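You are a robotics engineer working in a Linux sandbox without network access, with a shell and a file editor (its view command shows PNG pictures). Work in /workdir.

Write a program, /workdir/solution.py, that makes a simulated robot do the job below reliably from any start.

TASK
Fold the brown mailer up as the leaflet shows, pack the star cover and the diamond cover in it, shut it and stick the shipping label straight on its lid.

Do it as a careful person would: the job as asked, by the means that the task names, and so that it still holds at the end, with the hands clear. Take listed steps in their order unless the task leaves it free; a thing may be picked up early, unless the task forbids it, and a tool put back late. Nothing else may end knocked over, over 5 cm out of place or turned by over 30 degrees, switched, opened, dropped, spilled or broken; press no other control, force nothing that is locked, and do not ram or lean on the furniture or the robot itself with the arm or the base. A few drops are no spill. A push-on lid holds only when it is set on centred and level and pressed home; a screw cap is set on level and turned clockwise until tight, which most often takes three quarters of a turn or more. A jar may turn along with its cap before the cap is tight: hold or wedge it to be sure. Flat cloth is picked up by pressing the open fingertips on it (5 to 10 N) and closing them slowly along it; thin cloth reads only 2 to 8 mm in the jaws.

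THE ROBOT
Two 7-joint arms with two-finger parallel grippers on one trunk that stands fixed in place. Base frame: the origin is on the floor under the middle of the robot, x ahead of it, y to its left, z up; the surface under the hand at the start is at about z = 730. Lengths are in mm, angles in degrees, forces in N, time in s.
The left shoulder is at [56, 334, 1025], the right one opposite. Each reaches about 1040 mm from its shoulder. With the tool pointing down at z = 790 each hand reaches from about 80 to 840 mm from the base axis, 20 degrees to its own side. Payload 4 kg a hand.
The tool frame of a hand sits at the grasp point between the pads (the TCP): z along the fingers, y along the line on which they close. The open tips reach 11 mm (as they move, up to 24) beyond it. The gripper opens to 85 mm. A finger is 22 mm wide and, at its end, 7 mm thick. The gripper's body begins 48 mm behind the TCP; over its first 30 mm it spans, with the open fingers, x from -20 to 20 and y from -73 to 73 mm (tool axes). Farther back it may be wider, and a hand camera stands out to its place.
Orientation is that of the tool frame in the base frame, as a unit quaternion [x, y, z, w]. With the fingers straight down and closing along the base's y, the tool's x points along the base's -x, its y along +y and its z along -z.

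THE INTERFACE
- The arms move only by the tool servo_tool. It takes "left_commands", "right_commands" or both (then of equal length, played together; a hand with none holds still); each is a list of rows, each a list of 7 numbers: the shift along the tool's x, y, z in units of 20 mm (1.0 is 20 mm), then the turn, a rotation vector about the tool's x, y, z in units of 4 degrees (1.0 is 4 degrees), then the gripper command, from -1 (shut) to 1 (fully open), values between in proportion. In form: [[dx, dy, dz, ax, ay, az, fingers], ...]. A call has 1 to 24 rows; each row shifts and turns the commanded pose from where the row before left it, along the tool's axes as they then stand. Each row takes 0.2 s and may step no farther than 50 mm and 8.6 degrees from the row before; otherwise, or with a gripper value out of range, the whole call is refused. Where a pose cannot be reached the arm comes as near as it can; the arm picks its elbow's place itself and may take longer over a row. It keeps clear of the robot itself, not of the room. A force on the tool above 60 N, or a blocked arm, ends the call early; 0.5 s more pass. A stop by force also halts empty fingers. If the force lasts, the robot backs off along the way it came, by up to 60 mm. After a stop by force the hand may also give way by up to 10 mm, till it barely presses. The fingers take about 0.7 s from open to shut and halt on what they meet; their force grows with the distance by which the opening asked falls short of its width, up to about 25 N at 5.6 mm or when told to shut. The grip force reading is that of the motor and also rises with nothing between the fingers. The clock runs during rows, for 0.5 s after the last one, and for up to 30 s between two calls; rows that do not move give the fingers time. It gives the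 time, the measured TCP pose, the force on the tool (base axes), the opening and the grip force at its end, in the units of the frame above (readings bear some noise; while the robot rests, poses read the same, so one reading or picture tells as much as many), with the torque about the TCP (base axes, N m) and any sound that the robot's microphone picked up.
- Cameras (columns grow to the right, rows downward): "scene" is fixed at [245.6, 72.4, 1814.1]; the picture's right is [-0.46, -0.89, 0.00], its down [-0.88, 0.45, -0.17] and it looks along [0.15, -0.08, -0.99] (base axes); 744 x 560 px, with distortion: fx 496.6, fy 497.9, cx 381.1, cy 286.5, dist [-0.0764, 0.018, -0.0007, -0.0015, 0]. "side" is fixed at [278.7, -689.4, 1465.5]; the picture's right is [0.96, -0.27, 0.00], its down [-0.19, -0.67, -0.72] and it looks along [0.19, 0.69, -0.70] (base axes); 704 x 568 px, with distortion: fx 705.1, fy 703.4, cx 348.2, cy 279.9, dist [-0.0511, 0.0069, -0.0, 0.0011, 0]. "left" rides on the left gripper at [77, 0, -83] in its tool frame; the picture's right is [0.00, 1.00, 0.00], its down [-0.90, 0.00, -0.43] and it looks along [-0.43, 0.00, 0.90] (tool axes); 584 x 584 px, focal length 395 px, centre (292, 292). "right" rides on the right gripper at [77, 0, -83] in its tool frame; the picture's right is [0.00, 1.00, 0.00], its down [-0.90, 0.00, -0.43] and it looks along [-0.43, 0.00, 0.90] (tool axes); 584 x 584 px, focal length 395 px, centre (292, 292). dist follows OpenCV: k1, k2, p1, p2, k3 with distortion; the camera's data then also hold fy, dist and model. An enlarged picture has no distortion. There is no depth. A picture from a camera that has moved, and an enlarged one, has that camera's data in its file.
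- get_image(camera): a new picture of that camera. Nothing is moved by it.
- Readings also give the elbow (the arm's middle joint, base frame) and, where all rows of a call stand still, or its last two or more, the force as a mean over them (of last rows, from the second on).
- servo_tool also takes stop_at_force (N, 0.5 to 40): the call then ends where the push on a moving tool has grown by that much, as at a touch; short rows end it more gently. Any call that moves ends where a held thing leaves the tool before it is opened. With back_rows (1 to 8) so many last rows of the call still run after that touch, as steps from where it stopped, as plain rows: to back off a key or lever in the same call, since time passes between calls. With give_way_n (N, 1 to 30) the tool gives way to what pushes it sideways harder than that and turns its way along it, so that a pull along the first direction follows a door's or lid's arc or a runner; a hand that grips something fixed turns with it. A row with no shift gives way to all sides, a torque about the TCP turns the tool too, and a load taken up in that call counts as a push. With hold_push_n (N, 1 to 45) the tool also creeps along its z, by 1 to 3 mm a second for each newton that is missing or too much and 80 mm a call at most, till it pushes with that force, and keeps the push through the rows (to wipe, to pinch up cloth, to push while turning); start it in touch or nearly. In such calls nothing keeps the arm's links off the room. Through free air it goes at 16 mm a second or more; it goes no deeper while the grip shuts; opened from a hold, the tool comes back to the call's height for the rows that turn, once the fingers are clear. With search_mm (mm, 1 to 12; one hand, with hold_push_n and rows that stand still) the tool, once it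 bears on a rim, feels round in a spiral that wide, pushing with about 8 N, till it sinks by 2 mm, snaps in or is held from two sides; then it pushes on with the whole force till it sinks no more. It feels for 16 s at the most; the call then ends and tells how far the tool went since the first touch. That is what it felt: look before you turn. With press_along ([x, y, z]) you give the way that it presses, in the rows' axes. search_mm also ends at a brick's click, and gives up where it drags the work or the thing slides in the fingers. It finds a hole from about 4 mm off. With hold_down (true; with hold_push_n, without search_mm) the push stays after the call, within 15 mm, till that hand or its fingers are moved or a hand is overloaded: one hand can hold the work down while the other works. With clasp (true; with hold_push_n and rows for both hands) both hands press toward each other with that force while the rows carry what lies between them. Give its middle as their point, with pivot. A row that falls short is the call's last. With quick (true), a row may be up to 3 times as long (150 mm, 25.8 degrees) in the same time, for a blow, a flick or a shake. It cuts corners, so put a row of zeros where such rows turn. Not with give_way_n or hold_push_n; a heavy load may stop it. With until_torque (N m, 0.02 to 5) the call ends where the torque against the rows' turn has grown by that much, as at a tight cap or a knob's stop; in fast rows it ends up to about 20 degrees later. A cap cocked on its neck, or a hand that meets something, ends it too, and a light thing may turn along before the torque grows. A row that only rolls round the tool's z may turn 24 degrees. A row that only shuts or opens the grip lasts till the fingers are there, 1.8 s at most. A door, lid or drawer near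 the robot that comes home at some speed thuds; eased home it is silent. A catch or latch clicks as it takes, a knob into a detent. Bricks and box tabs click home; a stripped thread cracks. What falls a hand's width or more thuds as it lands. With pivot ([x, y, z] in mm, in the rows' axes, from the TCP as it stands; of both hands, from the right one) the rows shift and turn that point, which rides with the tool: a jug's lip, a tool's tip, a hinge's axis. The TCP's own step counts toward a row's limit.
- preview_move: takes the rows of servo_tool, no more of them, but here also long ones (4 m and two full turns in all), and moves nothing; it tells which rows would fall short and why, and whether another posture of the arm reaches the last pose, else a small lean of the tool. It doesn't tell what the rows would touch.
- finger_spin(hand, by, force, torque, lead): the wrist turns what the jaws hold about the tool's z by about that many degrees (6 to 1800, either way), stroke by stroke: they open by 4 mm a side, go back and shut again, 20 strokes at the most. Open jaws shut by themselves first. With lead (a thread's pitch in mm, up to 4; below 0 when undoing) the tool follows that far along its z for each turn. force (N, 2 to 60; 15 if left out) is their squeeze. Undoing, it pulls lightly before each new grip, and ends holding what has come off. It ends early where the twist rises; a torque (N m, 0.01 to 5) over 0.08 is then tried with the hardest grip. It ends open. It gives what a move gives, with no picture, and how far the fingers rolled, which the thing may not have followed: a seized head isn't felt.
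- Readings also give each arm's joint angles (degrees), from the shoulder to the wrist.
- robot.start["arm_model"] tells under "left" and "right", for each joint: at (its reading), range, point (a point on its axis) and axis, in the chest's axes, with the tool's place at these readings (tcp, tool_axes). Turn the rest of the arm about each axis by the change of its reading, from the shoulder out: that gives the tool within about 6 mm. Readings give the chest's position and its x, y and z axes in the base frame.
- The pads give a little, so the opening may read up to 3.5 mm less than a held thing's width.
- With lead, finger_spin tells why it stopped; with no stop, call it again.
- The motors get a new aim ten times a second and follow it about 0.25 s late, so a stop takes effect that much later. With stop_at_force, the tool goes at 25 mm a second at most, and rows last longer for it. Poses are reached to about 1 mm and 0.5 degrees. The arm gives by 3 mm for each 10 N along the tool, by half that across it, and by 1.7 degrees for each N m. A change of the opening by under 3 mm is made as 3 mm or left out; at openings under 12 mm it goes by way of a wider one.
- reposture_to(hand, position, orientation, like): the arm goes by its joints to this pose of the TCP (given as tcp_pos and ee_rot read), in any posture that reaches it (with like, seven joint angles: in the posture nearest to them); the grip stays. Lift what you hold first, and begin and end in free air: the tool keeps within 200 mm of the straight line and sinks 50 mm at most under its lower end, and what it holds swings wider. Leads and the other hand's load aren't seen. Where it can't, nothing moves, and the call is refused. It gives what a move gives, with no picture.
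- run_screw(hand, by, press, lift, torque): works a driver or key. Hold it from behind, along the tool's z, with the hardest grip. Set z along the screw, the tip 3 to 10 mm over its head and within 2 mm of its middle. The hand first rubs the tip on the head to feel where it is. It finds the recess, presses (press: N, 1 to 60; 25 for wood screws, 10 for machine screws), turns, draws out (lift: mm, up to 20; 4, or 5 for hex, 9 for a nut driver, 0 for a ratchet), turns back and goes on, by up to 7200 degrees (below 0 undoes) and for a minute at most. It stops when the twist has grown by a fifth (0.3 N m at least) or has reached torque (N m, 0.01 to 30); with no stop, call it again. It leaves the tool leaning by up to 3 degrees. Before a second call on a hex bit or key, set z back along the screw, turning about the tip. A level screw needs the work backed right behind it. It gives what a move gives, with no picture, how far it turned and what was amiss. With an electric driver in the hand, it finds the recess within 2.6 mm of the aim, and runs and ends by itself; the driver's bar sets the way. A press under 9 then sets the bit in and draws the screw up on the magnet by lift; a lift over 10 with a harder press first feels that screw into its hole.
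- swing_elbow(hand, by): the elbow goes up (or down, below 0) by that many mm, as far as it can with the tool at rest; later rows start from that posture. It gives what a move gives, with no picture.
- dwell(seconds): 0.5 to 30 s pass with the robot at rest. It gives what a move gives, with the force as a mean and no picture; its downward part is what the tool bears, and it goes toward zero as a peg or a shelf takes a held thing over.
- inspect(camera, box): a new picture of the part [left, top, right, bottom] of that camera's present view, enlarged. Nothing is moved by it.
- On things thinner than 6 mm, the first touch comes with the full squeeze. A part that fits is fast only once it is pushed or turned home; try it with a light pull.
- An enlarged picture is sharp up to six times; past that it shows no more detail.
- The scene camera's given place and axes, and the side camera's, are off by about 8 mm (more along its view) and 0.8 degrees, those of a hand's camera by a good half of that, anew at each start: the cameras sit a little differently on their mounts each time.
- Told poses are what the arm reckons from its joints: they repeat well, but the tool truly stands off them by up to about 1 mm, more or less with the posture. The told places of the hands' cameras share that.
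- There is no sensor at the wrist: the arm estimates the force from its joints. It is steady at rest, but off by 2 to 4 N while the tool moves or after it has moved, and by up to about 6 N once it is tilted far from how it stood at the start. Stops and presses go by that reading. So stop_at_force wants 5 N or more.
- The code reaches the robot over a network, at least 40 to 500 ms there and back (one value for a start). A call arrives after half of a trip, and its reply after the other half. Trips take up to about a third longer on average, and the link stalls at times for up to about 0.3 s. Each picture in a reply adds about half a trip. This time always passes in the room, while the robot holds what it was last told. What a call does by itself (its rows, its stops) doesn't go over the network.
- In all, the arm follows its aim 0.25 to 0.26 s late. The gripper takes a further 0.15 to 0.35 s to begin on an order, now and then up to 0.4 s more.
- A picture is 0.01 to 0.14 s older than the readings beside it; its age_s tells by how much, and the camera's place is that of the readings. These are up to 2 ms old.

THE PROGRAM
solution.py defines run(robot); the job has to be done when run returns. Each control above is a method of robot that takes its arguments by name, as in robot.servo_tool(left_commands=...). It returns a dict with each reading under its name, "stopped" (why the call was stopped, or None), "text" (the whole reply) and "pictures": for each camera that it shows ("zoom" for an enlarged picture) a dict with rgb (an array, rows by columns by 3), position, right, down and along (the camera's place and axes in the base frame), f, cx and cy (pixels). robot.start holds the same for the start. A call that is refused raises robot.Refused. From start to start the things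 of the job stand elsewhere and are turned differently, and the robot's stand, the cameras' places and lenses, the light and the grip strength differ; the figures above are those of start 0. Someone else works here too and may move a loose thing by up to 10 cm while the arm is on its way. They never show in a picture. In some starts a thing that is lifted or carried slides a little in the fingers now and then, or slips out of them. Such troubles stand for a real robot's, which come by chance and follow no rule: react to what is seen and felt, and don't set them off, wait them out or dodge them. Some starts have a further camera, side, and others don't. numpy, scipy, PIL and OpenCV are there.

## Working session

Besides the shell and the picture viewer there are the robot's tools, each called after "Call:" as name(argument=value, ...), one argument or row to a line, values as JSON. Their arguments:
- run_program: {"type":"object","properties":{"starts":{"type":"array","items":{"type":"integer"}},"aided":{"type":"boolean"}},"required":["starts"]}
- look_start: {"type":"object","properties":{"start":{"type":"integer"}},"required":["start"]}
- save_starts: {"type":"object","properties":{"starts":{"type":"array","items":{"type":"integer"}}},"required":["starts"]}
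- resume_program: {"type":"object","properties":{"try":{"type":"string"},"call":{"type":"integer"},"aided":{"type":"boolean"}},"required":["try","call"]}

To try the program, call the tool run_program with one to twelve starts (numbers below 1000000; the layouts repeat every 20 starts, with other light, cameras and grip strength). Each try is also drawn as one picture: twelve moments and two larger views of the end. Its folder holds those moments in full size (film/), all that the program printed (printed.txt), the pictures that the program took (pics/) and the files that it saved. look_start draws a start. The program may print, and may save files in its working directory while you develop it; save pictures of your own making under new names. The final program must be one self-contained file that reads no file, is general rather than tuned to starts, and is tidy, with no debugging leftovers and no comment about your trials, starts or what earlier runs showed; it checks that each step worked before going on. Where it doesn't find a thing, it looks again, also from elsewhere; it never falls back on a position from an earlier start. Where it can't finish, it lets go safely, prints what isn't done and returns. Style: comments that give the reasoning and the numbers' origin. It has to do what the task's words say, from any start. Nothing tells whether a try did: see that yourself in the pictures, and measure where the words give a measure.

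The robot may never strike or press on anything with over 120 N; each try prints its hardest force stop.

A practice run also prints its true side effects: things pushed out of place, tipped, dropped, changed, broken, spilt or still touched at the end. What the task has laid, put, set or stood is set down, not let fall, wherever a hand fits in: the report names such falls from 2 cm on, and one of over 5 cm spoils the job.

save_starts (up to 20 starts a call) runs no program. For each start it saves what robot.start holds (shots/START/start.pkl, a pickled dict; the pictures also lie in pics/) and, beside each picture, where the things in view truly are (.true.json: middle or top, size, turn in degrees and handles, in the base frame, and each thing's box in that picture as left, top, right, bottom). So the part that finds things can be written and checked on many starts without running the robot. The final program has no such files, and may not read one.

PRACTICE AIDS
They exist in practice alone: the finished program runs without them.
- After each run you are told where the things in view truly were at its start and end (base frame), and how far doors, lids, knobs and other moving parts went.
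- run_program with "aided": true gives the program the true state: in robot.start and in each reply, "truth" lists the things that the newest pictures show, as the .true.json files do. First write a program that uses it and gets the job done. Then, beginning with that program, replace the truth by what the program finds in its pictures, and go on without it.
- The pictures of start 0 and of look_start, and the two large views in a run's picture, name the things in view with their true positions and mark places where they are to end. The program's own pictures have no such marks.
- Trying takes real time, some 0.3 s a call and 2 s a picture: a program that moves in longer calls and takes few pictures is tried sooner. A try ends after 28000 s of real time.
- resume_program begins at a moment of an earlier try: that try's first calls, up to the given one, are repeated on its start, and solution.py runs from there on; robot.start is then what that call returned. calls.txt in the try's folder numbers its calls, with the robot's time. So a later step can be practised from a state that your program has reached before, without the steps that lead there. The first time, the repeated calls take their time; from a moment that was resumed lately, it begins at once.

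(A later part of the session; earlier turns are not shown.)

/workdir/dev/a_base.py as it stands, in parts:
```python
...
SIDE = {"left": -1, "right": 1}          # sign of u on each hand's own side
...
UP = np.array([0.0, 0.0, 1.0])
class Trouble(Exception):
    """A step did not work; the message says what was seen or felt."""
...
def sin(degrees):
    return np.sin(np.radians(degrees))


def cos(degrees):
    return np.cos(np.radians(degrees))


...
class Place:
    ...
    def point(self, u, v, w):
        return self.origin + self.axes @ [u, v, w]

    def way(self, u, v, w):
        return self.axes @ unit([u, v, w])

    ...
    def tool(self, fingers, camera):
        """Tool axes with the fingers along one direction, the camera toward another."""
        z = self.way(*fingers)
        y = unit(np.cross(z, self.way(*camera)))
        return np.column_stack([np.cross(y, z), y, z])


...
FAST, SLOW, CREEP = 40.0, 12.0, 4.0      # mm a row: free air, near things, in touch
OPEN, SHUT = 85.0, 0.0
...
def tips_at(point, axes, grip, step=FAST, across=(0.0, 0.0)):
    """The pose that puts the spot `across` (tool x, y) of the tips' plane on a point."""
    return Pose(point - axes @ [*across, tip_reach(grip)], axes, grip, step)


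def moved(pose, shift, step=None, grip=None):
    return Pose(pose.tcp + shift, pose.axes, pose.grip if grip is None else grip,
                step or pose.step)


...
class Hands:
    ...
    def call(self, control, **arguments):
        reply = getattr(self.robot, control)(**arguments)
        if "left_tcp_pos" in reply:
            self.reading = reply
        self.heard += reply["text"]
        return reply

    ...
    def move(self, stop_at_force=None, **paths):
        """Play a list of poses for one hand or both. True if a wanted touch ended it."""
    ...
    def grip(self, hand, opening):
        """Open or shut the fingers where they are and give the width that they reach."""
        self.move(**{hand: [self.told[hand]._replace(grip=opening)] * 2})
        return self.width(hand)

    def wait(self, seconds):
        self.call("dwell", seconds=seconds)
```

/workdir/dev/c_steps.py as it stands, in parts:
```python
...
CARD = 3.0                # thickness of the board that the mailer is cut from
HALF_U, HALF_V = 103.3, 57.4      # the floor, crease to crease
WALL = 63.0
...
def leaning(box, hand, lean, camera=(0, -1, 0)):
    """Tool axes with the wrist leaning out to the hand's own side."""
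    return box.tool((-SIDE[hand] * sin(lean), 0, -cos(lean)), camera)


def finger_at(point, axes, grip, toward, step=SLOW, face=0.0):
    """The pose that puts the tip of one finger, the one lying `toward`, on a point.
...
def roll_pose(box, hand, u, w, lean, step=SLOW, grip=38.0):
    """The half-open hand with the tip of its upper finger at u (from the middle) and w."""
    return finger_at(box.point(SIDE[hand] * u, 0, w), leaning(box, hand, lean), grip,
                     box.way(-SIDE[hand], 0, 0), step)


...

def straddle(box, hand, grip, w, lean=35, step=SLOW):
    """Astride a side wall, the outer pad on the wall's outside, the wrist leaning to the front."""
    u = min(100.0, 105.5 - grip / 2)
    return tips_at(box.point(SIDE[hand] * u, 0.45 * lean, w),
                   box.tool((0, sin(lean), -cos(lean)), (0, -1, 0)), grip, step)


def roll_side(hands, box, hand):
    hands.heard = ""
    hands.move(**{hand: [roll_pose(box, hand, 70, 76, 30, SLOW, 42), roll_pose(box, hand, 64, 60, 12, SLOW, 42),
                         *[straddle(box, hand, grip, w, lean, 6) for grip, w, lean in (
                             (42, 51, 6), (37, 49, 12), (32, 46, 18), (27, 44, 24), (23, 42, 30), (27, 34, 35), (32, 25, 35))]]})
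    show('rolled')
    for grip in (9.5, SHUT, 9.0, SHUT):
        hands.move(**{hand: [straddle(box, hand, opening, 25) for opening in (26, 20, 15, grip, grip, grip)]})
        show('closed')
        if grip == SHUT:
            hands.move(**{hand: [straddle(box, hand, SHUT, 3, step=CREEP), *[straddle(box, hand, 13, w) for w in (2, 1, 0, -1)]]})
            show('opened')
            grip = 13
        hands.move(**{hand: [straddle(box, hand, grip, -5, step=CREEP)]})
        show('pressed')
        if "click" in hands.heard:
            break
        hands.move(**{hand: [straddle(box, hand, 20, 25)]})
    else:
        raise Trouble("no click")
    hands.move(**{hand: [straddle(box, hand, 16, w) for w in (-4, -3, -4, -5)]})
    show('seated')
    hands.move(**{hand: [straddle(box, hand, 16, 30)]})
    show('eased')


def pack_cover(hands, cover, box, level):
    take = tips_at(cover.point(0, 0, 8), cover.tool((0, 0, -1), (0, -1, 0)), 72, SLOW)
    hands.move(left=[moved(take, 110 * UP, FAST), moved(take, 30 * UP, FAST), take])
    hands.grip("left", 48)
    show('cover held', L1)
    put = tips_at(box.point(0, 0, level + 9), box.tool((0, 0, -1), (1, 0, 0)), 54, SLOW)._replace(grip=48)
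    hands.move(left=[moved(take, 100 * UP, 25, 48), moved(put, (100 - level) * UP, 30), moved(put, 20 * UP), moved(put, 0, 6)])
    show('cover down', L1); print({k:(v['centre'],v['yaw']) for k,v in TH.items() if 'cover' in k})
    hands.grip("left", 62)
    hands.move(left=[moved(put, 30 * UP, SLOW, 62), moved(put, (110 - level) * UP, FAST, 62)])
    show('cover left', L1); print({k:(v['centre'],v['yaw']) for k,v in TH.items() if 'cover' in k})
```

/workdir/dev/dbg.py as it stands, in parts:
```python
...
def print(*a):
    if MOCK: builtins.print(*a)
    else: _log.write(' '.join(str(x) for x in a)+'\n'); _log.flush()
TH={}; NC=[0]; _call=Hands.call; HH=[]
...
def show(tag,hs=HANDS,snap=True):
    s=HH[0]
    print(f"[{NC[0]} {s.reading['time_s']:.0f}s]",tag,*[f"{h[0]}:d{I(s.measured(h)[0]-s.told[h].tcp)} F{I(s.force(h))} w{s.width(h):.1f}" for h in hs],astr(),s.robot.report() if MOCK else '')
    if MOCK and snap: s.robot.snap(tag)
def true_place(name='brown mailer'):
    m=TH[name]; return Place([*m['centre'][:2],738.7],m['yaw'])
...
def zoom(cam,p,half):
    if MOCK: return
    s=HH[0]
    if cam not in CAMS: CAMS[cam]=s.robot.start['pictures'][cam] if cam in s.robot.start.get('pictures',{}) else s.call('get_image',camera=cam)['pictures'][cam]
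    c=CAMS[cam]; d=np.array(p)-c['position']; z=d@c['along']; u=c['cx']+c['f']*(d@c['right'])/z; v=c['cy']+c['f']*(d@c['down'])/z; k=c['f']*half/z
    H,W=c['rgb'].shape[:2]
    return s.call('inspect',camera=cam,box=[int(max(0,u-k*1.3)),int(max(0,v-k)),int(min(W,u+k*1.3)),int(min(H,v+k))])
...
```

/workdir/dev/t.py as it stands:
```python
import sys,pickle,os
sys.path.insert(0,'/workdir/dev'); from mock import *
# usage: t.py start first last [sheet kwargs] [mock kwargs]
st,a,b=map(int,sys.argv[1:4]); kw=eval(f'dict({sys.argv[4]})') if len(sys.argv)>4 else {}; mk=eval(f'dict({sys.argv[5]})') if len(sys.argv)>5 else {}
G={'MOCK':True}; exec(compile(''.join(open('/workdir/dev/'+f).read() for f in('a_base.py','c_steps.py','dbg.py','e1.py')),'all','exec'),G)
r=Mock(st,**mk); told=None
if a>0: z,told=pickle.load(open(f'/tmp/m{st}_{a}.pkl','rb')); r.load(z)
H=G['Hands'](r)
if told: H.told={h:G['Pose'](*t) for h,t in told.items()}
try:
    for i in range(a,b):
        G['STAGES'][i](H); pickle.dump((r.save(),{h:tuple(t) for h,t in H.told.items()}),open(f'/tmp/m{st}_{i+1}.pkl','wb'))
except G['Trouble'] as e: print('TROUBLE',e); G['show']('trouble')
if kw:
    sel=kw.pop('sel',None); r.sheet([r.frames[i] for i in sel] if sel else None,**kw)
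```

```bash
cd /workdir/dev
python3 - <<'E'
s=open('c_steps.py').read()
a=s.index('def roll_side')
s=s[:a]+'''def roll_side(hands, box, hand):
    hands.heard = ""
    hands.move(**{hand: [roll_pose(box, hand, 70, 76, 30, SLOW, 42), roll_pose(box, hand, 64, 60, 12, SLOW, 42),
                         *[straddle(box, hand, grip, w, lean, 6) for grip, w, lean in (
                             (42, 51, 6), (37, 49, 12), (32, 46, 18), (27, 44, 24), (23, 42, 30), (27, 34, 35), (30, 27, 35))]]})
    show('rolled')
    for attempt in range(3):
        hands.move(**{hand: [straddle(box, hand, opening, 26) for opening in (25, 20, 15, SHUT, SHUT, SHUT)]})
        show('closed')
        hands.move(**{hand: [straddle(box, hand, SHUT, 3, step=CREEP),
                             *[straddle(box, hand, 14, w) for w in (2, 1, 0, -1, -3, -5)], straddle(box, hand, 14, 30)]})
        show('seated')
        if "click" in hands.heard:
            return
    raise Trouble("no click")


def pack_cover(hands, cover, box, level):
    take = tips_at(cover.point(0, 0, 8), cover.tool((0, 0, -1), (0, -1, 0)), 54, SLOW)._replace(grip=72)
    hands.move(left=[moved(take, 110 * UP, FAST), moved(take, 30 * UP, FAST), take])
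    hands.grip("left", 48)
    show('cover held', L1)
    put = tips_at(box.point(0, 0, max(level + 9, 20)), box.tool((0, 0, -1), (1, 0, 0)), 54, SLOW)._replace(grip=48)
    hands.move(left=[moved(take, 100 * UP, 25, 48), moved(put, (100 - level) * UP, 30), moved(put, 20 * UP), moved(put, 0, 6)])
    show('cover down', L1)
    hands.grip("left", 60)
    hands.move(left=[moved(put, 30 * UP, SLOW, 60), moved(put, (110 - level) * UP, FAST, 60)])
    show('cover left', L1); print({k:(v['centre'],v['yaw']) for k,v in TH.items() if 'cover' in k})


# ---------------------------------------------------------------- the lid

LID, FLAP = 111.5, 56.0


def forward(elevation):
    """A direction that points to the robot and so many degrees upward (box axes)."""
    return np.array([0.0, -cos(elevation), sin(elevation)])


def flap_crease(u, opening):
    return np.array([u, HALF_V, CARD / 2 + WALL]) + LID * forward(opening)


def flap_pinch(box, hand, u, opening, fold, tips, grip=SHUT, step=SLOW):
    """The pose that holds the tuck flap from its edge, the tips so far from its crease."""
    along = forward(opening - fold)
    return tips_at(box.point(*(flap_crease(u, opening) + tips * along)),
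                   box.tool(-along, (-SIDE[hand], 0, 0)), SHUT, step)._replace(grip=grip)


def hold_lid(hands, box, hand, opening):
    """Pinch lid and flap across their crease and set them upright."""
    u = -SIDE[hand] * 20
    hands.move(**{hand: [flap_pinch(box, hand, u, opening, 0, 90, OPEN, FAST),
                         flap_pinch(box, hand, u, opening, 0, 15, OPEN, 25),
                         flap_pinch(box, hand, u, 90, 0, 15, 40),
                         *[flap_pinch(box, hand, u, 90, 0, tips, 16, 8) for tips in (15, 15, -10)]]})
    hands.grip(hand, SHUT)
    hands.move(**{hand: [flap_pinch(box, hand, u, 90, 0, -13)]})
    show('lid held')


def fold_wing(hands, box, hand):
    def at(u, v, grip, step=SLOW, w=0):
        """The front finger's pad at u beyond the crease and v before the lid."""
        return tips_at(box.point(SIDE[hand] * (92 + u), HALF_V - v + grip / 2, 126 + w),
                       leaning(box, hand, 55, UP), grip, step)

    hands.move(**{hand: [at(90, -25, SHUT, FAST, 10), at(38, -22, SHUT, 25), at(36, 0, SHUT), at(30, 15, SHUT),
                         *[at(20, 26, grip) for grip in (0, 14, 24, 34, 34)], at(-28, 29, 34)]})
    show('astride')
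    hands.move(**{hand: [at(-28, grip - 2.5, grip) for grip in (28, 22, *[16] * 10)]})
    show('deep')
    hands.move(**{hand: [*[at(-28, grip - 3, grip) for grip in (20, 25, 30, 35, 40)],
                         at(15, 37, 40), at(80, 37, 40, FAST)]})
    show('wing')


def backstop(box, hand, u, out=0.0, step=SLOW):
    side = SIDE[hand]
    axes = box.tool((-side * cos(35) * cos(35), -cos(35) * sin(35), -sin(35)), UP)
    return moved(tips_at(box.point(u, HALF_V + 10.5, 46), axes, SHUT, step), -out * axes[:, 2])


def crease_flap(hands, box, hand, u):
    hands.grip(hand, 16)
    hands.move(**{hand: [flap_pinch(box, hand, u, 90, 0, 18, 16)]})
    hands.grip(hand, SHUT)
    track = [flap_pinch(box, hand, u, 90 + 25 * part, 92 * part, 18) for part in np.linspace(0, 1, 12)]
    hands.move(**{hand: track})
    show('creased')
    hands.wait(5)
    hands.move(**{hand: [flap_pinch(box, hand, u, 115 - 27 * part, 92 - 42 * part, 18) for part in np.linspace(0, 1, 6)]})
    hands.grip(hand, 30)
    hands.move(**{hand: [flap_pinch(box, hand, u, 88, 50, 75, 30, 25)]})
    show('flap free')


def astride_corner(box, hand, u, opening, fold, on_lid, on_flap, off=0.0, step=SLOW):
    """One fingertip on the lid's outside, the other on the flap's, each so far from their crease."""
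    crease = flap_crease(u, opening)
    rear = crease - on_lid * forward(opening) + (CARD / 2 + off) * forward(opening + 90)
    front = crease + on_flap * forward(opening - fold) + CARD / 2 * forward(opening - fold + 90)
    axes = box.tool(np.cross([1, 0, 0], front - rear), (-SIDE[hand], 0, 0))
    return tips_at(box.point(*(front + rear) / 2), axes, np.linalg.norm(front - rear), step)


def lid_hook(box, hand, u, opening, on_lid, lean, off=0.0, grip=OPEN, step=SLOW):
    """The open hand with the tip of its rear finger on the lid's outside."""
    spot = flap_crease(u, opening) - on_lid * forward(opening) + (CARD / 2 + off) * forward(opening + 90)
    return finger_at(box.point(*spot), box.tool((0, sin(lean), -cos(lean)), (-SIDE[hand], 0, 0)), grip,
                     box.way(0, 1, 0), step)


def close_lid(hands, box, hand, u):
    behind = lid_hook(box, hand, u, 90, 22, -15, 16)
    hands.move(**{hand: [moved(hands.told[hand], 40 * UP, FAST), moved(behind, 90 * UP, FAST), moved(behind, 0, 25),
                         *[lid_hook(box, hand, u, opening, on_lid, -20) for opening, on_lid in ((90, 28), (80, 34), (70, 40), (60, 40), (50, 40), (42, 40))]]})
    show('pulled')
    hands.move(**{hand: [astride_corner(box, hand, u, 42, fold, 40, 40) for fold in (45, 58, 69, 79, 88, 96, 103, 110, 116, 116)]})
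    show('flap bent')
    hands.move(**{hand: [astride_corner(box, hand, u, opening, 116, 40, 40, step=6) for opening in (35, 28, 22)]})
    show('flap in')
    hands.move(**{hand: [lid_hook(box, hand, u, opening, 40, lean, grip=grip) for opening, lean, grip in (
        (21, 30, 50), (20, 22, 55), (18, 14, 60), (15, 4, 60), (11, -4, 60), (7, -8, 60), (3, -10, 60), (-2, -10, 60), (-7, -10, 60))]})
    show('home')
    hands.wait(5)
    hands.move(**{hand: [moved(hands.told[hand], 20 * UP, CREEP), moved(hands.told[hand], 90 * UP, FAST)]})
    show('let go')
'''
open('c_steps.py','w').write(s)
s=open('e1.py').read()
s=s[:s.index('STAGES=')]+'''def st9(H):
    M=true_place()
    H.move(left=[tips_at(M.point(-190,0,150),leaning(M,'left',55,UP),SHUT)],right=[flap_pinch(M,'right',120,80,0,100,OPEN,FAST)])
    hold_lid(H,M,'right',112); fold_wing(H,M,'left')
    H.grip('right',30); H.move(right=[flap_pinch(M,'right',-20,90,0,90,30,25),flap_pinch(M,'right',190,90,0,90,30,FAST)],left=[moved(H.told['left'],130*UP,FAST),flap_pinch(M,'left',-150,90,0,100,OPEN,FAST)])
    M=true_place(); hold_lid(H,M,'left',90); fold_wing(H,M,'right')
def st10(H):
    M=true_place()
    H.move(right=[backstop(M,'right',25,170,FAST),backstop(M,'right',25,25,FAST),backstop(M,'right',25)]); show('backstop')
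    crease_flap(H,M,'left',20)
def st11(H):
    M=true_place(); close_lid(H,M,'left',20)
    H.move(right=[backstop(M,'right',25,150,FAST)],left=[tips_at(M.point(-190,0,150),leaning(M,'left',45,UP),OPEN)])
    H.call('get_image',camera='left'); zoom('side',true_place().point(0,0,60),150); show('end')
STAGES=[st1,st2,st3,st4,st5,st6,st7,st8,st9,st10,st11]
'''
open('e1.py','w').write(s)
E
ls /tmp/m3_*; time python3 t.py 3 8 11 "az=70,el=15,half=200,at=(0,20,130),size=320"
```

```text
/tmp/m3_1.pkl
/tmp/m3_2.pkl
/tmp/m3_3.pkl
/tmp/m3_4.pkl
/tmp/m3_5.pkl
/tmp/m3_6.pkl
/tmp/m3_7.pkl
/tmp/m3_8.pkl
[4 199s] lid held l:d0,0,0 F0,0,0 w0.0 r:d1,1,3 F2,2,6 w2.3 bw=83 fw=83 lbe=89 lfe=90 liw=89 llw=3 low=90 lwt=89 l=-18 rbe=89 rfe=90 riw=89 row=90 rwt=89 tf=24 M=[424,-19,740]-87t0 
      touch Rfin+/tf:4 Rlin+/tf:4
      WARN {'right SHORT': '15mm 3deg q=[ 27.  70. -13.  10.   2. 117.  60.]'}
[5 204s] astride l:d-2,5,1 F-4,12,2 w34.6 r:d1,-5,1 F2,-12,2 w2.2 llw=143 M=[424,-28,741]-87t1 
      touch Lfin+/llw:17 Lfol+/llw:3 Lpad+/llw:12 Rpad+/lid:16
      WARN {'HANDS CLOSE': (18, 'L.cam', 'R.cam')}
[6 206s] deep l:d-3,3,-1 F-8,7,-3 w17.2 r:d3,-3,2 F6,-8,5 w2.7 llw=154 l=7 tf=14 M=[432,-26,754]-87t14 
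      touch Lcam/R.cam:1 Lpad+/llw:13 Lpad-/lid:10 Rpad+/lid:20 Rpad-/tf:14
      WARN {'HANDS CLOSE': (0, 'L.cam', 'R.cam')}
[7 209s] wing l:d0,0,0 F0,0,0 w40.0 r:d1,-1,3 F1,-2,7 w2.7 llw=90 l=4 M=[432,-24,752]-87t12 
      touch Lcam/R.cam:5 Lfin+/llw:4 Lpad+/llw:9 Rpad+/lid:19 Rpad+/tf:12 Rpad-/tf:3
      WARN {'HANDS CLOSE': (0, 'L.cam', 'R.cam')}
[12 218s] lid held l:d0,0,3 F0,1,6 w2.6 r:d0,0,0 F0,0,0 w30.0 bw=85 tf=0 M=[427,-22,740]-89t0 
      touch Llin+/tf:1 Lpad+/tf:14 Lpad-/lid:19 Lpad-/tf:12 Lvis/R.cam:64 Rpad+/lid:0 Rpad+/tf:3 Rpad-/lid:3 Rpad-/tf:1
      WARN {'HANDS CLOSE': (0, 'L.vision', 'R.cam')}
[14 224s] astride l:d1,3,2 F2,6,6 w2.6 r:d-1,-3,0 F-2,-8,0 w34.4 bw=83 l=7 rlw=132 M=[426,-20,740]-89t0 
      touch Lcam/R.cam:4 Lpad+/tf:14 Lpad-/tf:15 Rfin-/rlw:7 Rfol-/rlw:3
      WARN {'HANDS CLOSE': (7, 'L.vision', 'R.cam')}
[15 227s] deep l:d1,2,3 F2,4,7 w2.6 r:d-1,-3,-1 F-2,-6,-2 w17.4 rlw=152 M=[427,-21,740]-89t0 
      touch Lcam/R.cam:9 Lpad+/tf:14 Lpad-/tf:18 Rfin-/rlw:8 Rpad-/rlw:10
      WARN {'HANDS CLOSE': (0, 'L.cam', 'R.cam')}
[16 230s] wing l:d0,1,3 F1,2,7 w2.7 r:d0,0,0 F0,0,0 w40.0 rlw=88 
      touch Lcam/R.cam:6 Lpad+/tf:13 Lpad-/tf:13 Rfin-/rlw:5 Rpad+/lid:3 Rpad-/rlw:4
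      WARN {'HANDS CLOSE': (0, 'L.cam', 'R.cam')}
[17 233s] backstop l:d-2,2,3 F-4,4,7 w2.5 r:d3,-1,1 F6,-2,2 w0.0 bw=89 l=-2 tf=2 M=[427,-20,740]-89t0 
      touch Lpad+/tf:12 Lpad-/tf:12 Rcou-/lid:7
[21 239s] creased l:d-3,1,0 F-6,2,1 w2.3 r:d3,-1,0 F7,-2,0 w0.0 bw=83 l=-9 tf=86 M=[415,-14,745]-95t4 
      touch Llin+/tf:19 Llin-/tf:20 Lpad+/lid:6 Lpad-/lid:2 Rcam/lid:6 Rcam/tf:6 Rcou-/lid:8
      WARN {'HANDS CLOSE': (17, 'L.follower-', 'R.cam')}
[25 248s] flap free l:d0,0,0 F0,0,0 w30.0 r:d0,0,0 F0,0,0 w0.0 l=3 tf=51 M=[406,-29,740]-93t0 
      touch Lfin+/lid:3 Rcam/tf:4 Rcou-/lid:8
[27 254s] pulled l:d3,-1,8 F6,-1,18 w85.4 r:d0,0,0 F0,0,0 w0.0 bw=92 l=19 M=[381,-26,740]-97t0 
      touch Lfol+/tf:11 Llin+/tf:5
      WARN {'HANDS CLOSE': (4, 'L.coupler-', 'R.cam')}
[28 257s] flap bent l:d0,-2,5 F-1,-3,12 w55.2 r:d0,0,0 F0,0,0 w0.0 bw=88 tf=100 M=[375,-26,740]-95t0 
      touch Lfol+/tf:20 Llin+/tf:8 Llin-/lid:19
[29 259s] flap in l:d0,-1,9 F-2,-3,21 w57.4 r:d0,0,0 F0,0,0 w0.0 bw=83 l=51 tf=97 M=[375,-26,742]-95t1 
      touch Lfol+/tf:20 Llin+/tf:5 Llin-/lid:18
[30 262s] home l:d5,-1,23 F12,-2,53 w85.4 r:d0,0,0 F0,0,0 w0.0 bw=81 fw=92 l=85 tf=53 M=[353,-24,780]-95t44 
      touch Lfin-/lid:8 Lfol+/tf:71 Llin+/tf:24
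[32 269s] let go l:d0,0,0 F0,0,0 w60.0 r:d0,0,0 F0,0,0 w0.0 bw=83 fw=83 l=50 M=[301,-20,776]-93t40 
      touch Lfin-/lid:3 Lfol+/tf:44 Llin+/tf:14
[34 271s] end l:d0,0,0 F0,0,0 w85.0 r:d0,0,0 F0,0,0 w0.0 l=34 tf=47 M=[-43,-19,-1431]-156t31 
      touch Lpad+/tf:1
real	0m37.595s
user	0m37.365s
sys	0m0.200s
```

View /tmp/a.png

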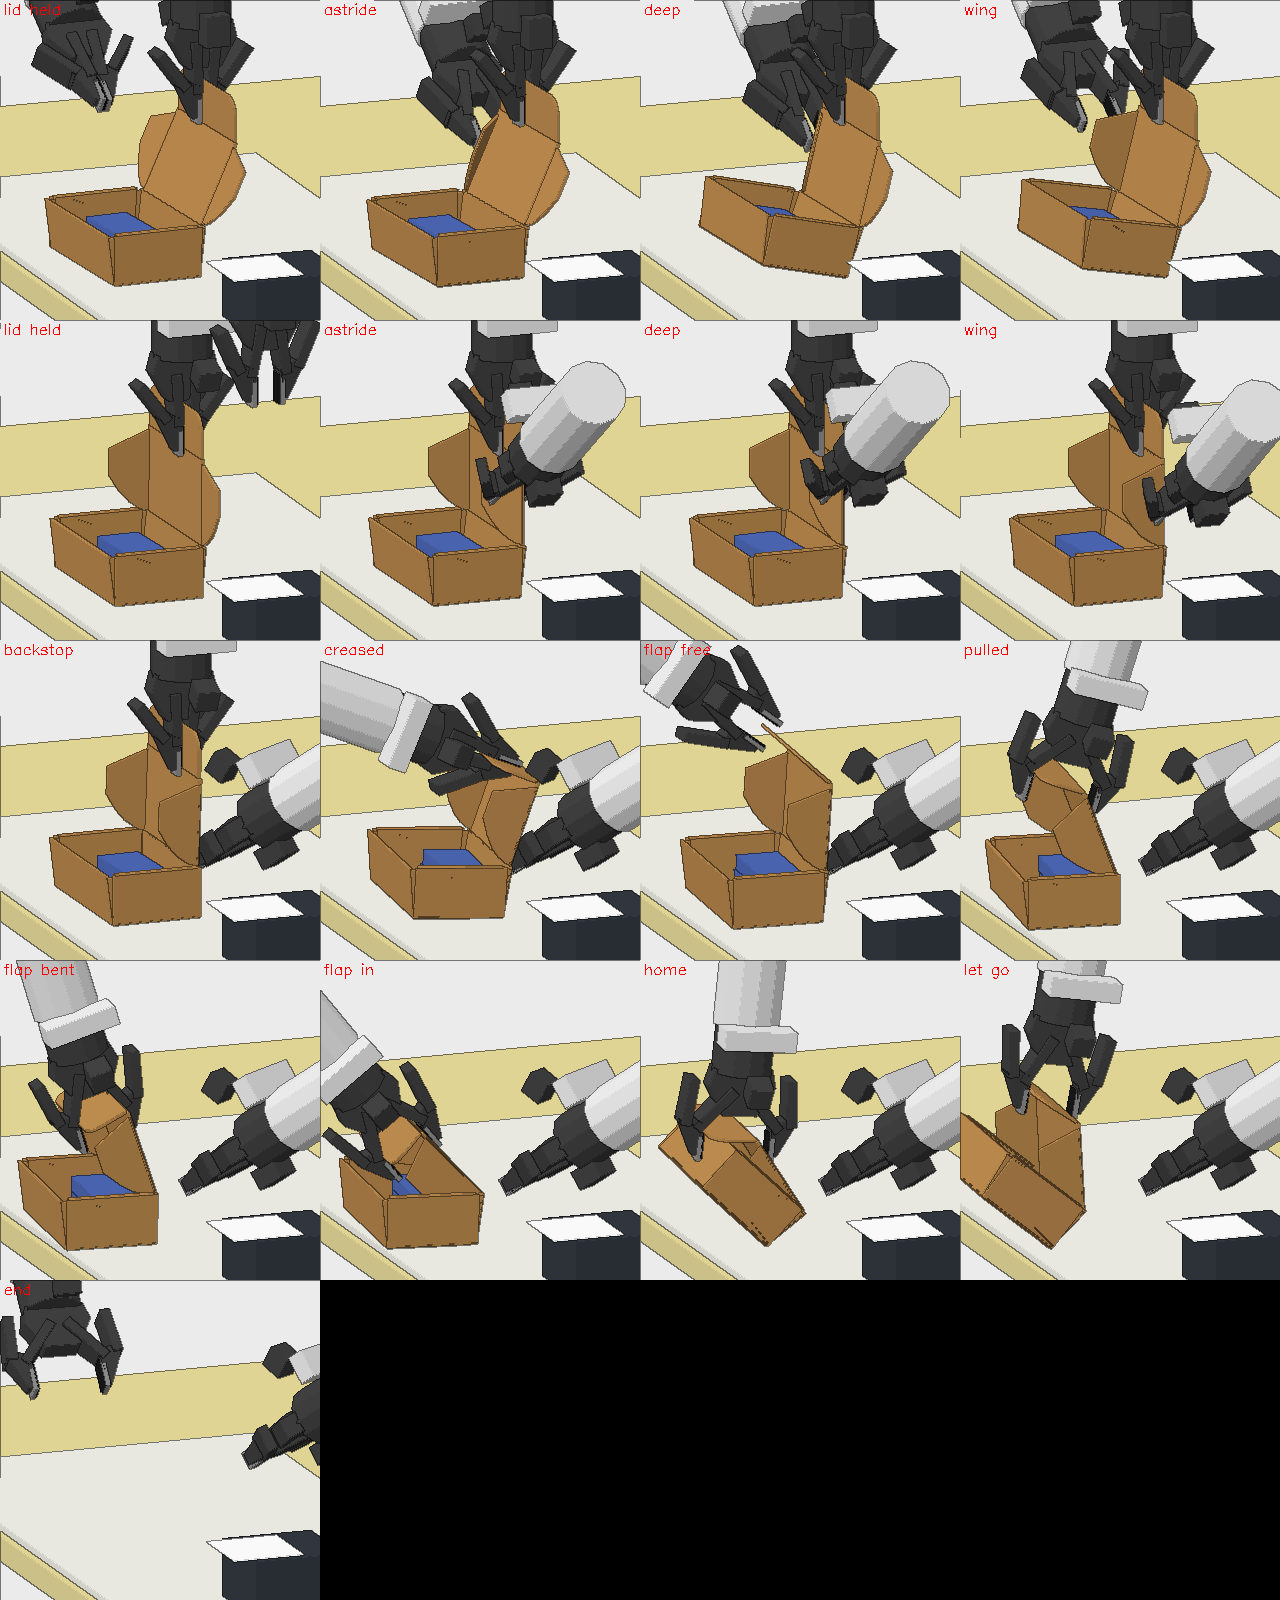

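```bash
cd /workdir/dev && python3 - <<'E'
s=open('c_steps.py').read()
a=s.index('def hold_lid'); b=s.index('def astride_corner')
s=s[:a]+'''def hold_side(hands, box, hand):
    """Pinch a finished side wall; the light box slides into line with the pads."""
    hands.move(**{hand: [straddle(box, hand, 34, 110, step=FAST, u=100), straddle(box, hand, 34, 32, step=25, u=100)]})
    hands.grip(hand, SHUT)
    hands.move(**{hand: [straddle(box, hand, SHUT, 28)]})
    show('side held', (hand,), False)


def leave_side(hands, box, hand):
    hands.grip(hand, 30)
    hands.move(**{hand: [straddle(box, hand, 30, 110, step=25, u=100)]})


def fold_wing(hands, box, hand):
    def at(u, v, grip, step=SLOW, w=0):
        """The front finger's pad at u beyond the crease and v before the lid."""
        return tips_at(box.point(SIDE[hand] * (92 + u), HALF_V - v + grip / 2, 116 + w),
                       leaning(box, hand, 55, UP), grip, step)

    hands.move(**{hand: [at(95, 50, SHUT, FAST, 10), at(85, -52, SHUT, FAST), at(38, -50, SHUT, 25), at(38, 0, SHUT), at(30, 18, SHUT),
                         *[at(20, 28, grip) for grip in (0, 14, 24, 36, 36)], at(-28, 30, 36)]})
    show('astride')
    hands.move(**{hand: [at(-28, grip - 2.5, grip) for grip in (28, 22, *[16] * 10)]})
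    show('deep', snap=False)
    hands.move(**{hand: [*[at(-28, grip - 2, grip) for grip in (20, 25, 30, 35, 40)],
                         at(15, 38, 40), at(80, 38, 40, FAST)]})
    show('wing', snap=False)


def rim_press(box, hand, depth, step=SLOW):
    """One fingertip on top of a side wall, the hand leaning out, clear of the lid's way."""
    return finger_at(box.point(SIDE[hand] * 101.5, 0, 66 - depth), leaning(box, hand, 42), 24,
                     box.way(-SIDE[hand], 0, 0), step)


def crease_flap(hands, box, hand, u):
    above = flap_pinch(box, hand, u, 90, 0, 80, 70, FAST)
    hands.move(**{hand: [moved(above, box.axes @ [SIDE[hand] * 110, -20, 0]), above, flap_pinch(box, hand, u, 90, 0, 18, 70, 25)]})
    hands.grip(hand, SHUT)
    track = [flap_pinch(box, hand, u, 90 + 25 * part, 92 * part, 18) for part in np.linspace(0, 1, 12)]
    hands.move(**{hand: track})
    show('creased')
    hands.wait(5)
    hands.move(**{hand: [flap_pinch(box, hand, u, 115 - 27 * part, 92 - 42 * part, 18) for part in np.linspace(0, 1, 6)]})
    hands.grip(hand, 30)
    hands.move(**{hand: [flap_pinch(box, hand, u, 88, 50, 75, 30, 25)]})
    show('flap free')


'''+s[b:]
s=s.replace('''def straddle(box, hand, grip, w, lean=35, step=SLOW):''','''def straddle(box, hand, grip, w, lean=35, step=SLOW, u=None):''').replace("u = min(100.0, 105.5 - grip / 2)","u = u or min(100.0, 105.5 - grip / 2)")
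open('c_steps.py','w').write(s)
s=open('e1.py').read()
s=s[:s.index('def st9')]+'''def st9(H):
    M=true_place()
    H.move(left=[tips_at(M.point(-190,0,130),leaning(M,'left',55,UP),SHUT)])
    hold_side(H,M,'right'); fold_wing(H,M,'left')
    hold_side(H,M,'left'); leave_side(H,M,'right'); fold_wing(H,M,'right')
def st10(H):
    M=true_place()
    crease_flap(H,M,'right',45)
def st11(H):
    M=true_place(); leave_side(H,M,'left')
    H.move(left=[rim_press(M,'left',-40,FAST),rim_press(M,'left',-8,25),rim_press(M,'left',12,CREEP)]); show('rim')
    close_lid(H,M,'right',10)
    H.move(left=[rim_press(M,'left',-30),tips_at(M.point(-190,0,150),leaning(M,'left',45,UP),OPEN)],right=[H.told['right'],moved(H.told['right'],M.axes@[200,0,60])])
    H.call('get_image',camera='left'); zoom('side',true_place().point(0,0,60),150); show('end')
STAGES=[st1,st2,st3,st4,st5,st6,st7,st8,st9,st10,st11]
'''
open('e1.py','w').write(s)
E
python3 t.py 3 8 11 "az=70,el=15,half=170,at=(0,0,120),size=300"
```

```text
[4 196s] side held r:d0,0,1 F0,0,3 w8.7 bw=83 fw=83 lbe=89 lfe=90 liw=89 llw=3 low=90 lwt=89 l=-30 rbe=90 rfe=90 riw=89 row=90 rwt=90 M=[479,-15,740]-87t0 
      touch Rfin+/diamond cover:4 Rfol+/diamond cover:2
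[5 201s] astride l:d0,4,1 F1,8,3 w36.8 r:d0,-4,-1 F-1,-8,-2 w8.8 bw=87 llw=34 l=4 M=[479,-19,740]-88t0 
      touch Lfin+/llw:5 Lfin-/llw:25 Llin+/llw:6 Lpad+/llw:6 Lpad-/llw:1 Lpad-/lid:9 Lpal/llw:9
[6 204s] deep l:d0,2,3 F0,6,7 w16.4 r:d0,-2,-1 F1,-5,-1 w8.9 llw=13 l=8 M=[480,-18,740]-88t0 
      touch Llin+/llw:23 Lpad-/llw:5 Lpad-/lid:18 Lpal/llw:24
[7 207s] wing l:d0,0,0 F0,0,0 w40.0 r:d0,0,0 F0,0,0 w8.3 bw=83 llw=16 l=3 M=[478,-15,740]-87t0 
      touch Lpad-/llw:1 Lpad-/lid:2 Lpal/llw:9
[10 213s] side held l:d0,0,1 F1,1,2 w7.5 llw=14 M=[477,-16,740]-87t0 
      touch Lfin-/diamond cover:3
[14 224s] astride l:d-1,1,0 F-3,2,1 w9.1 r:d2,-1,1 F4,-2,2 w35.8 bw=92 llw=3 l=29 rlw=11 M=[466,-15,740]-90t0 
      touch Lblo/llw:4 Lfin-/diamond cover:13 Lfol-/diamond cover:6 Llin-/liw:4 Lpad-/lwt:6 Rcou-/rlw:1 Rfol+/diamond cover:13 Rfol-/lid:5 Rfol-/rlw:5 Rpad+/riw:8 Rpad-/row:9
[15 227s] deep l:d0,0,0 F-1,0,0 w8.5 r:d0,0,0 F1,0,1 w16.0 l=25 rlw=13 M=[469,-16,740]-88t0 
      touch Lblo/llw:1 Rcou-/rlw:4
[16 229s] wing l:d0,0,0 F0,0,0 w8.3 r:d0,0,0 F0,0,0 w40.0 bw=83 llw=1 l=15 rlw=11 M=[469,-16,740]-87t0 
      touch Lblo/llw:1 Lblo/lid:6 Rcou-/rlw:2 Rfol-/lid:6 Rfol-/rlw:5
[19 237s] creased l:d1,-1,0 F2,-2,0 w8.7 r:d0,0,4 F-1,1,9 w2.3 l=-10 tf=84 M=[472,-17,740]-87t0 
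[23 245s] flap free l:d0,0,0 F0,0,0 w8.3 r:d0,0,0 F0,0,0 w30.0 l=3 tf=48 M=[469,-16,740]-87t0 
      touch Lpad-/lwt:6
      WARN {'HANDS CLOSE': (0, 'L.wrist', 'R.cam')}
[26 251s] rim l:d0,0,10 F0,2,22 w25.8 r:d0,0,0 F0,0,0 w30.0  
      WARN {'HANDS CLOSE': (2, 'L.wrist', 'R.cam')}
[28 257s] pulled l:d-2,0,10 F-5,0,22 w25.9 r:d6,-1,9 F13,-2,21 w85.4 bw=92 llw=-28 l=32 rlw=8 tf=42 M=[466,-17,740]-88t0 
      touch Lcou-/llw:3 Lfin-/lwt:1 Rfin+/lid:5
[29 260s] flap bent l:d-2,3,10 F-4,8,23 w25.4 r:d1,2,6 F3,5,13 w63.9 llw=-26 l=30 rlw=6 tf=90 M=[466,-12,740]-88t0 
      touch Lcou-/llw:3 Lfin-/lwt:1 Rfin+/lid:3
[30 262s] flap in l:d-1,3,10 F-3,7,22 w25.6 r:d0,2,7 F-1,4,16 w64.2 llw=-60 l=51 rlw=-8 M=[467,-12,740]-88t0 
      touch Lcou-/llw:4 Lfin-/lwt:1
[31 265s] home l:d0,-2,9 F0,-5,21 w26.3 r:d0,-5,32 F0,-10,73 w85.4 bw=82 l=66 rlw=-3 tf=32 M=[468,-19,740]-88t0 
      touch Lcou-/llw:5 Lfin-/lwt:0 Rfin+/lid:33 Rfin-/tf:10
[33 272s] let go l:d0,0,0 F0,0,0 w24.0 r:d0,0,0 F0,0,0 w60.0 lbe=91 llw=-37 l=61 rlw=-23 tf=-23 M=[484,-26,740]-90t0 
      touch Lcou-/llw:23 Lfin-/low:4 Lfin-/lwt:6 Lfol-/llw:29 Rfin+/lid:19
[35 276s] end l:d0,0,0 F0,0,0 w85.0 r:d0,0,0 F0,0,0 w60.0 l=59 M=[486,-28,740]-91t0 
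      touch Lfin-/llw:1 Rpad+/tf:1
```

View /tmp/a.png

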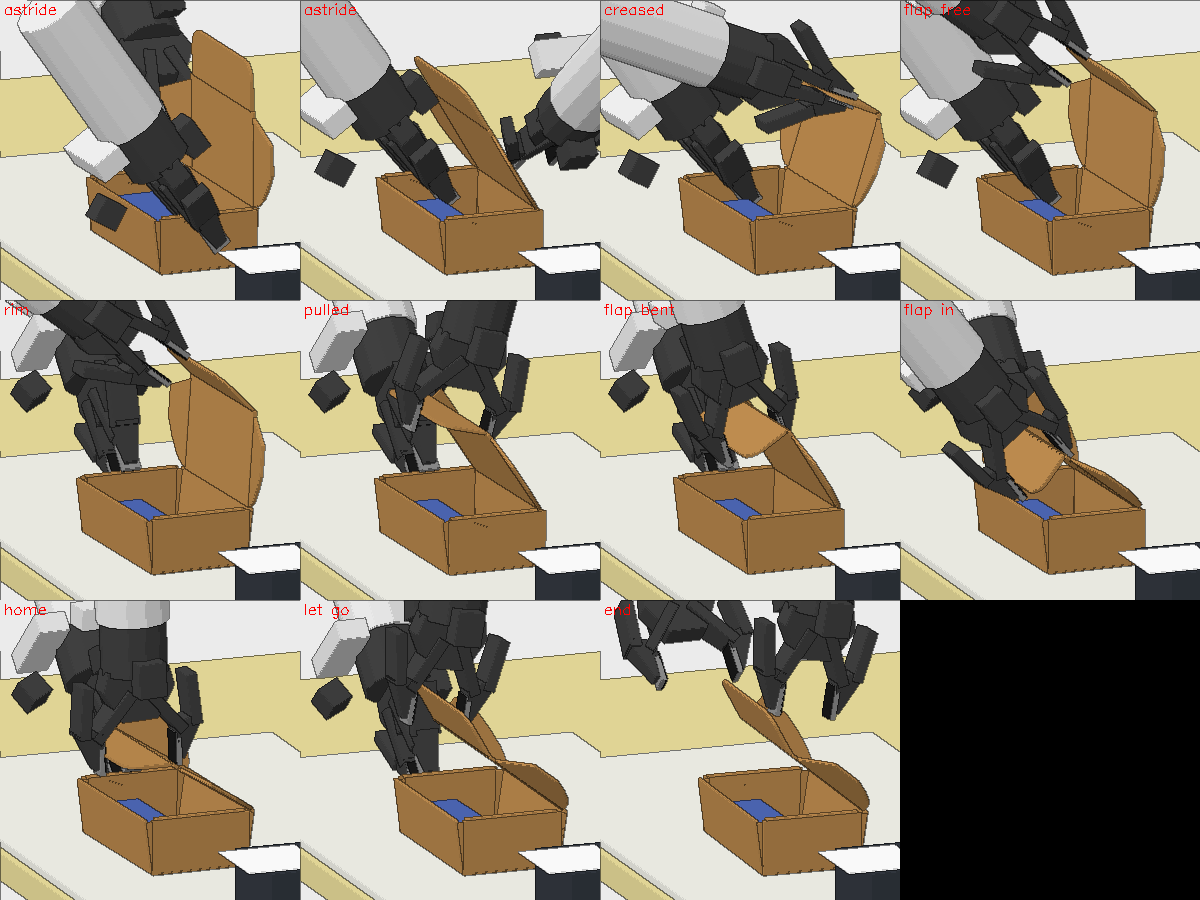

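```bash
cd /workdir/dev && python3 - <<'E'
s=open('c_steps.py').read()
a=s.index('def hold_side'); b=s.index('def rim_press')
s=s[:a]+'''def side_pinch(box, hand, grip, w, step=SLOW):
    return tips_at(box.point(SIDE[hand] * 100, -15, w), box.tool((0, sin(15), -cos(15)), (0, -1, 0)), 10, step)._replace(grip=grip)


def hold_side(hands, box, hand):
    """Pinch a finished side wall; the light box slides into line with the pads."""
    hands.move(**{hand: [side_pinch(box, hand, 34, 105, FAST), side_pinch(box, hand, 34, 46, 25)]})
    hands.grip(hand, SHUT)
    hands.move(**{hand: [side_pinch(box, hand, SHUT, 42)]})
    show('side held', (hand,), False)


def leave_side(hands, box, hand):
    hands.grip(hand, 30)
    above = side_pinch(box, hand, 30, 90, 25)
    hands.move(**{hand: [above, moved(above, box.axes @ [SIDE[hand] * 80, 0, 20], FAST)]})


def fold_wing(hands, box, hand):
    def at(u, v, grip=44, step=SLOW, w=0):
        """The front finger's pad at u beyond the crease and v before the lid."""
        return tips_at(box.point(SIDE[hand] * (92 + u), HALF_V - v + grip / 2, 114 + w),
                       leaning(box, hand, 55, UP), grip, step)

    hands.move(**{hand: [at(95, 50, step=FAST, w=10), at(80, -72, step=FAST), at(40, -72, step=25), at(40, -40, step=25),
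                         at(40, -5), at(36, 18), at(22, 35), at(0, 39), at(-28, 31, 36)]})
    show('astride')
    hands.move(**{hand: [at(-28, grip - 2.5, grip) for grip in (28, 22, *[16] * 10)]})
    show('deep', snap=False)
    hands.move(**{hand: [*[at(-28, grip - 2, grip) for grip in (20, 25, 30, 35, 40)],
                         at(15, 38, 40), at(80, 38, 40, FAST)]})
    show('wing', snap=False)


'''+s[b:]
open('c_steps.py','w').write(s)
s=open('e1.py').read()
s=s.replace("hold_side(H,M,'left'); leave","H.move(left=[moved(side_pinch(M,'left',34,110,FAST),M.axes@[-80,0,0])]); hold_side(H,M,'left'); leave")
open('e1.py','w').write(s)
E
python3 t.py 3 8 11 "az=70,el=15,half=170,at=(0,0,120),size=300"
```

```text
[4 196s] side held r:d0,0,2 F0,0,5 w8.7 bw=83 fw=83 lbe=90 lfe=90 liw=89 llw=3 low=90 lwt=89 l=-30 rbe=90 rfe=90 riw=90 row=90 rwt=90 M=[477,-15,740]-87t0 
[5 200s] astride l:d2,1,1 F3,1,2 w35.7 r:d-1,-1,0 F-3,-2,0 w10.6 bw=91 llw=11 l=20 tf=-3 M=[460,-16,741]-80t1 
      touch Lcou+/llw:0 Lfin+/llw:3 Lfol+/llw:9 Lfol+/lid:5 Rblo/lid:4 Rblo/tf:2
[6 203s] deep l:d1,0,0 F2,1,1 w15.9 r:d-1,-1,0 F-2,-1,1 w9.0 llw=18 M=[468,-16,741]-85t0 
      touch Lcou+/llw:4 Lfol+/llw:2 Lfol+/lid:1 Rblo/lid:3 Rblo/tf:10
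[7 206s] wing l:d0,0,0 F0,0,0 w40.0 r:d0,0,0 F0,0,0 w8.7 bw=83 llw=11 l=8 M=[469,-16,741]-87t0 
      touch Lcou+/llw:1 Lfin+/llw:1 Lfol+/llw:4 Lfol+/lid:5 Rblo/lid:4 Rblo/tf:3
[11 213s] side held l:d0,0,2 F0,1,5 w8.8 M=[468,-16,740]-87t0 
[15 224s] astride l:d-1,1,0 F-3,2,0 w10.2 r:d2,-1,1 F4,-1,2 w35.7 bw=91 l=17 rlw=13 M=[454,-15,741]-93t0 
      touch Lblo/lid:3 Lblo/tf:2 Rcou-/rlw:1 Rfin+/diamond cover:2 Rfol-/lid:4 Rfol-/rlw:8 Rpad+/riw:15 Rpad-/row:13
[16 226s] deep l:d-1,0,0 F-2,1,-1 w8.7 r:d1,0,0 F2,-1,1 w16.0 llw=3 rlw=22 M=[459,-16,741]-88t1 
      touch Lblo/llw:4 Lblo/lid:3 Lblo/tf:1 Rcou-/rlw:5 Rfol-/lid:2 Rfol-/rlw:5
[17 229s] wing l:d0,0,0 F0,0,-1 w8.7 r:d0,0,0 F0,0,0 w40.0 bw=83 l=8 rlw=10 M=[456,-17,742]-87t1 
      touch Lblo/llw:2 Lblo/lid:5 Lblo/tf:3 Rcou-/rlw:2 Rfol-/lid:3 Rfol-/rlw:7
[20 236s] creased l:d1,0,0 F1,-1,1 w8.5 r:d0,1,4 F-1,1,9 w2.3 l=-10 tf=85 M=[460,-17,740]-87t0 
      WARN {'HANDS CLOSE': (5, 'L.wrist', 'R.cam')}
[24 245s] flap free l:d0,0,0 F0,0,0 w8.6 r:d0,0,0 F0,0,0 w30.0 l=3 tf=48 M=[459,-17,740]-87t0 
      touch Lblo/tf:5
      WARN {'HANDS CLOSE': (0, 'L.wrist', 'R.cam')}
[27 251s] rim l:d0,0,10 F0,2,22 w25.8 r:d0,0,0 F0,0,0 w30.0  
      touch Lpad+/low:15 Lpad-/liw:15
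      WARN {'HANDS CLOSE': (8, 'L.wrist', 'R.cam')}
[29 257s] pulled l:d-2,0,10 F-5,0,22 w25.9 r:d6,-1,9 F13,-1,21 w85.4 bw=92 llw=-28 l=32 rlw=8 tf=43 M=[456,-18,740]-88t0 
      touch Lcou-/llw:4 Lfin-/lwt:1 Rfin+/lid:5
[30 260s] flap bent l:d-2,3,10 F-4,7,23 w25.5 r:d2,2,6 F3,5,13 w63.9 llw=-26 l=30 rlw=6 tf=91 M=[456,-13,740]-88t0 
      touch Lcou-/llw:3 Lfin-/lwt:1 Rfin+/lid:3
[31 262s] flap in l:d-1,3,10 F-3,7,22 w25.5 r:d0,2,7 F-1,5,15 w64.1 llw=-60 l=51 rlw=-8 
      touch Lcou-/llw:4 Lfin-/lwt:1
[32 265s] home l:d0,-3,9 F0,-6,21 w26.3 r:d1,-5,32 F3,-10,74 w85.4 bw=82 llw=-58 l=64 rlw=-3 tf=35 M=[458,-21,740]-88t0 
      touch Lcou-/llw:4 Lfin-/lwt:1 Rfin+/lid:35 Rfin-/tf:7
[34 272s] let go l:d0,0,0 F0,0,0 w24.0 r:d0,0,0 F0,0,0 w60.0 llw=-37 l=61 rlw=-23 tf=-23 M=[473,-27,740]-88t0 
      touch Lcou-/llw:28 Lfin-/low:15 Lfin-/lwt:12 Lfol-/llw:30 Rfin+/lid:24 Rfin-/tf:5 Rpad+/tf:1
[36 276s] end l:d0,0,0 F0,0,0 w85.0 r:d0,0,0 F0,0,0 w60.0 l=59 M=[475,-30,740]-90t0 
      touch Lfin-/llw:1 Lfol-/llw:1 Rpad+/tf:1
```

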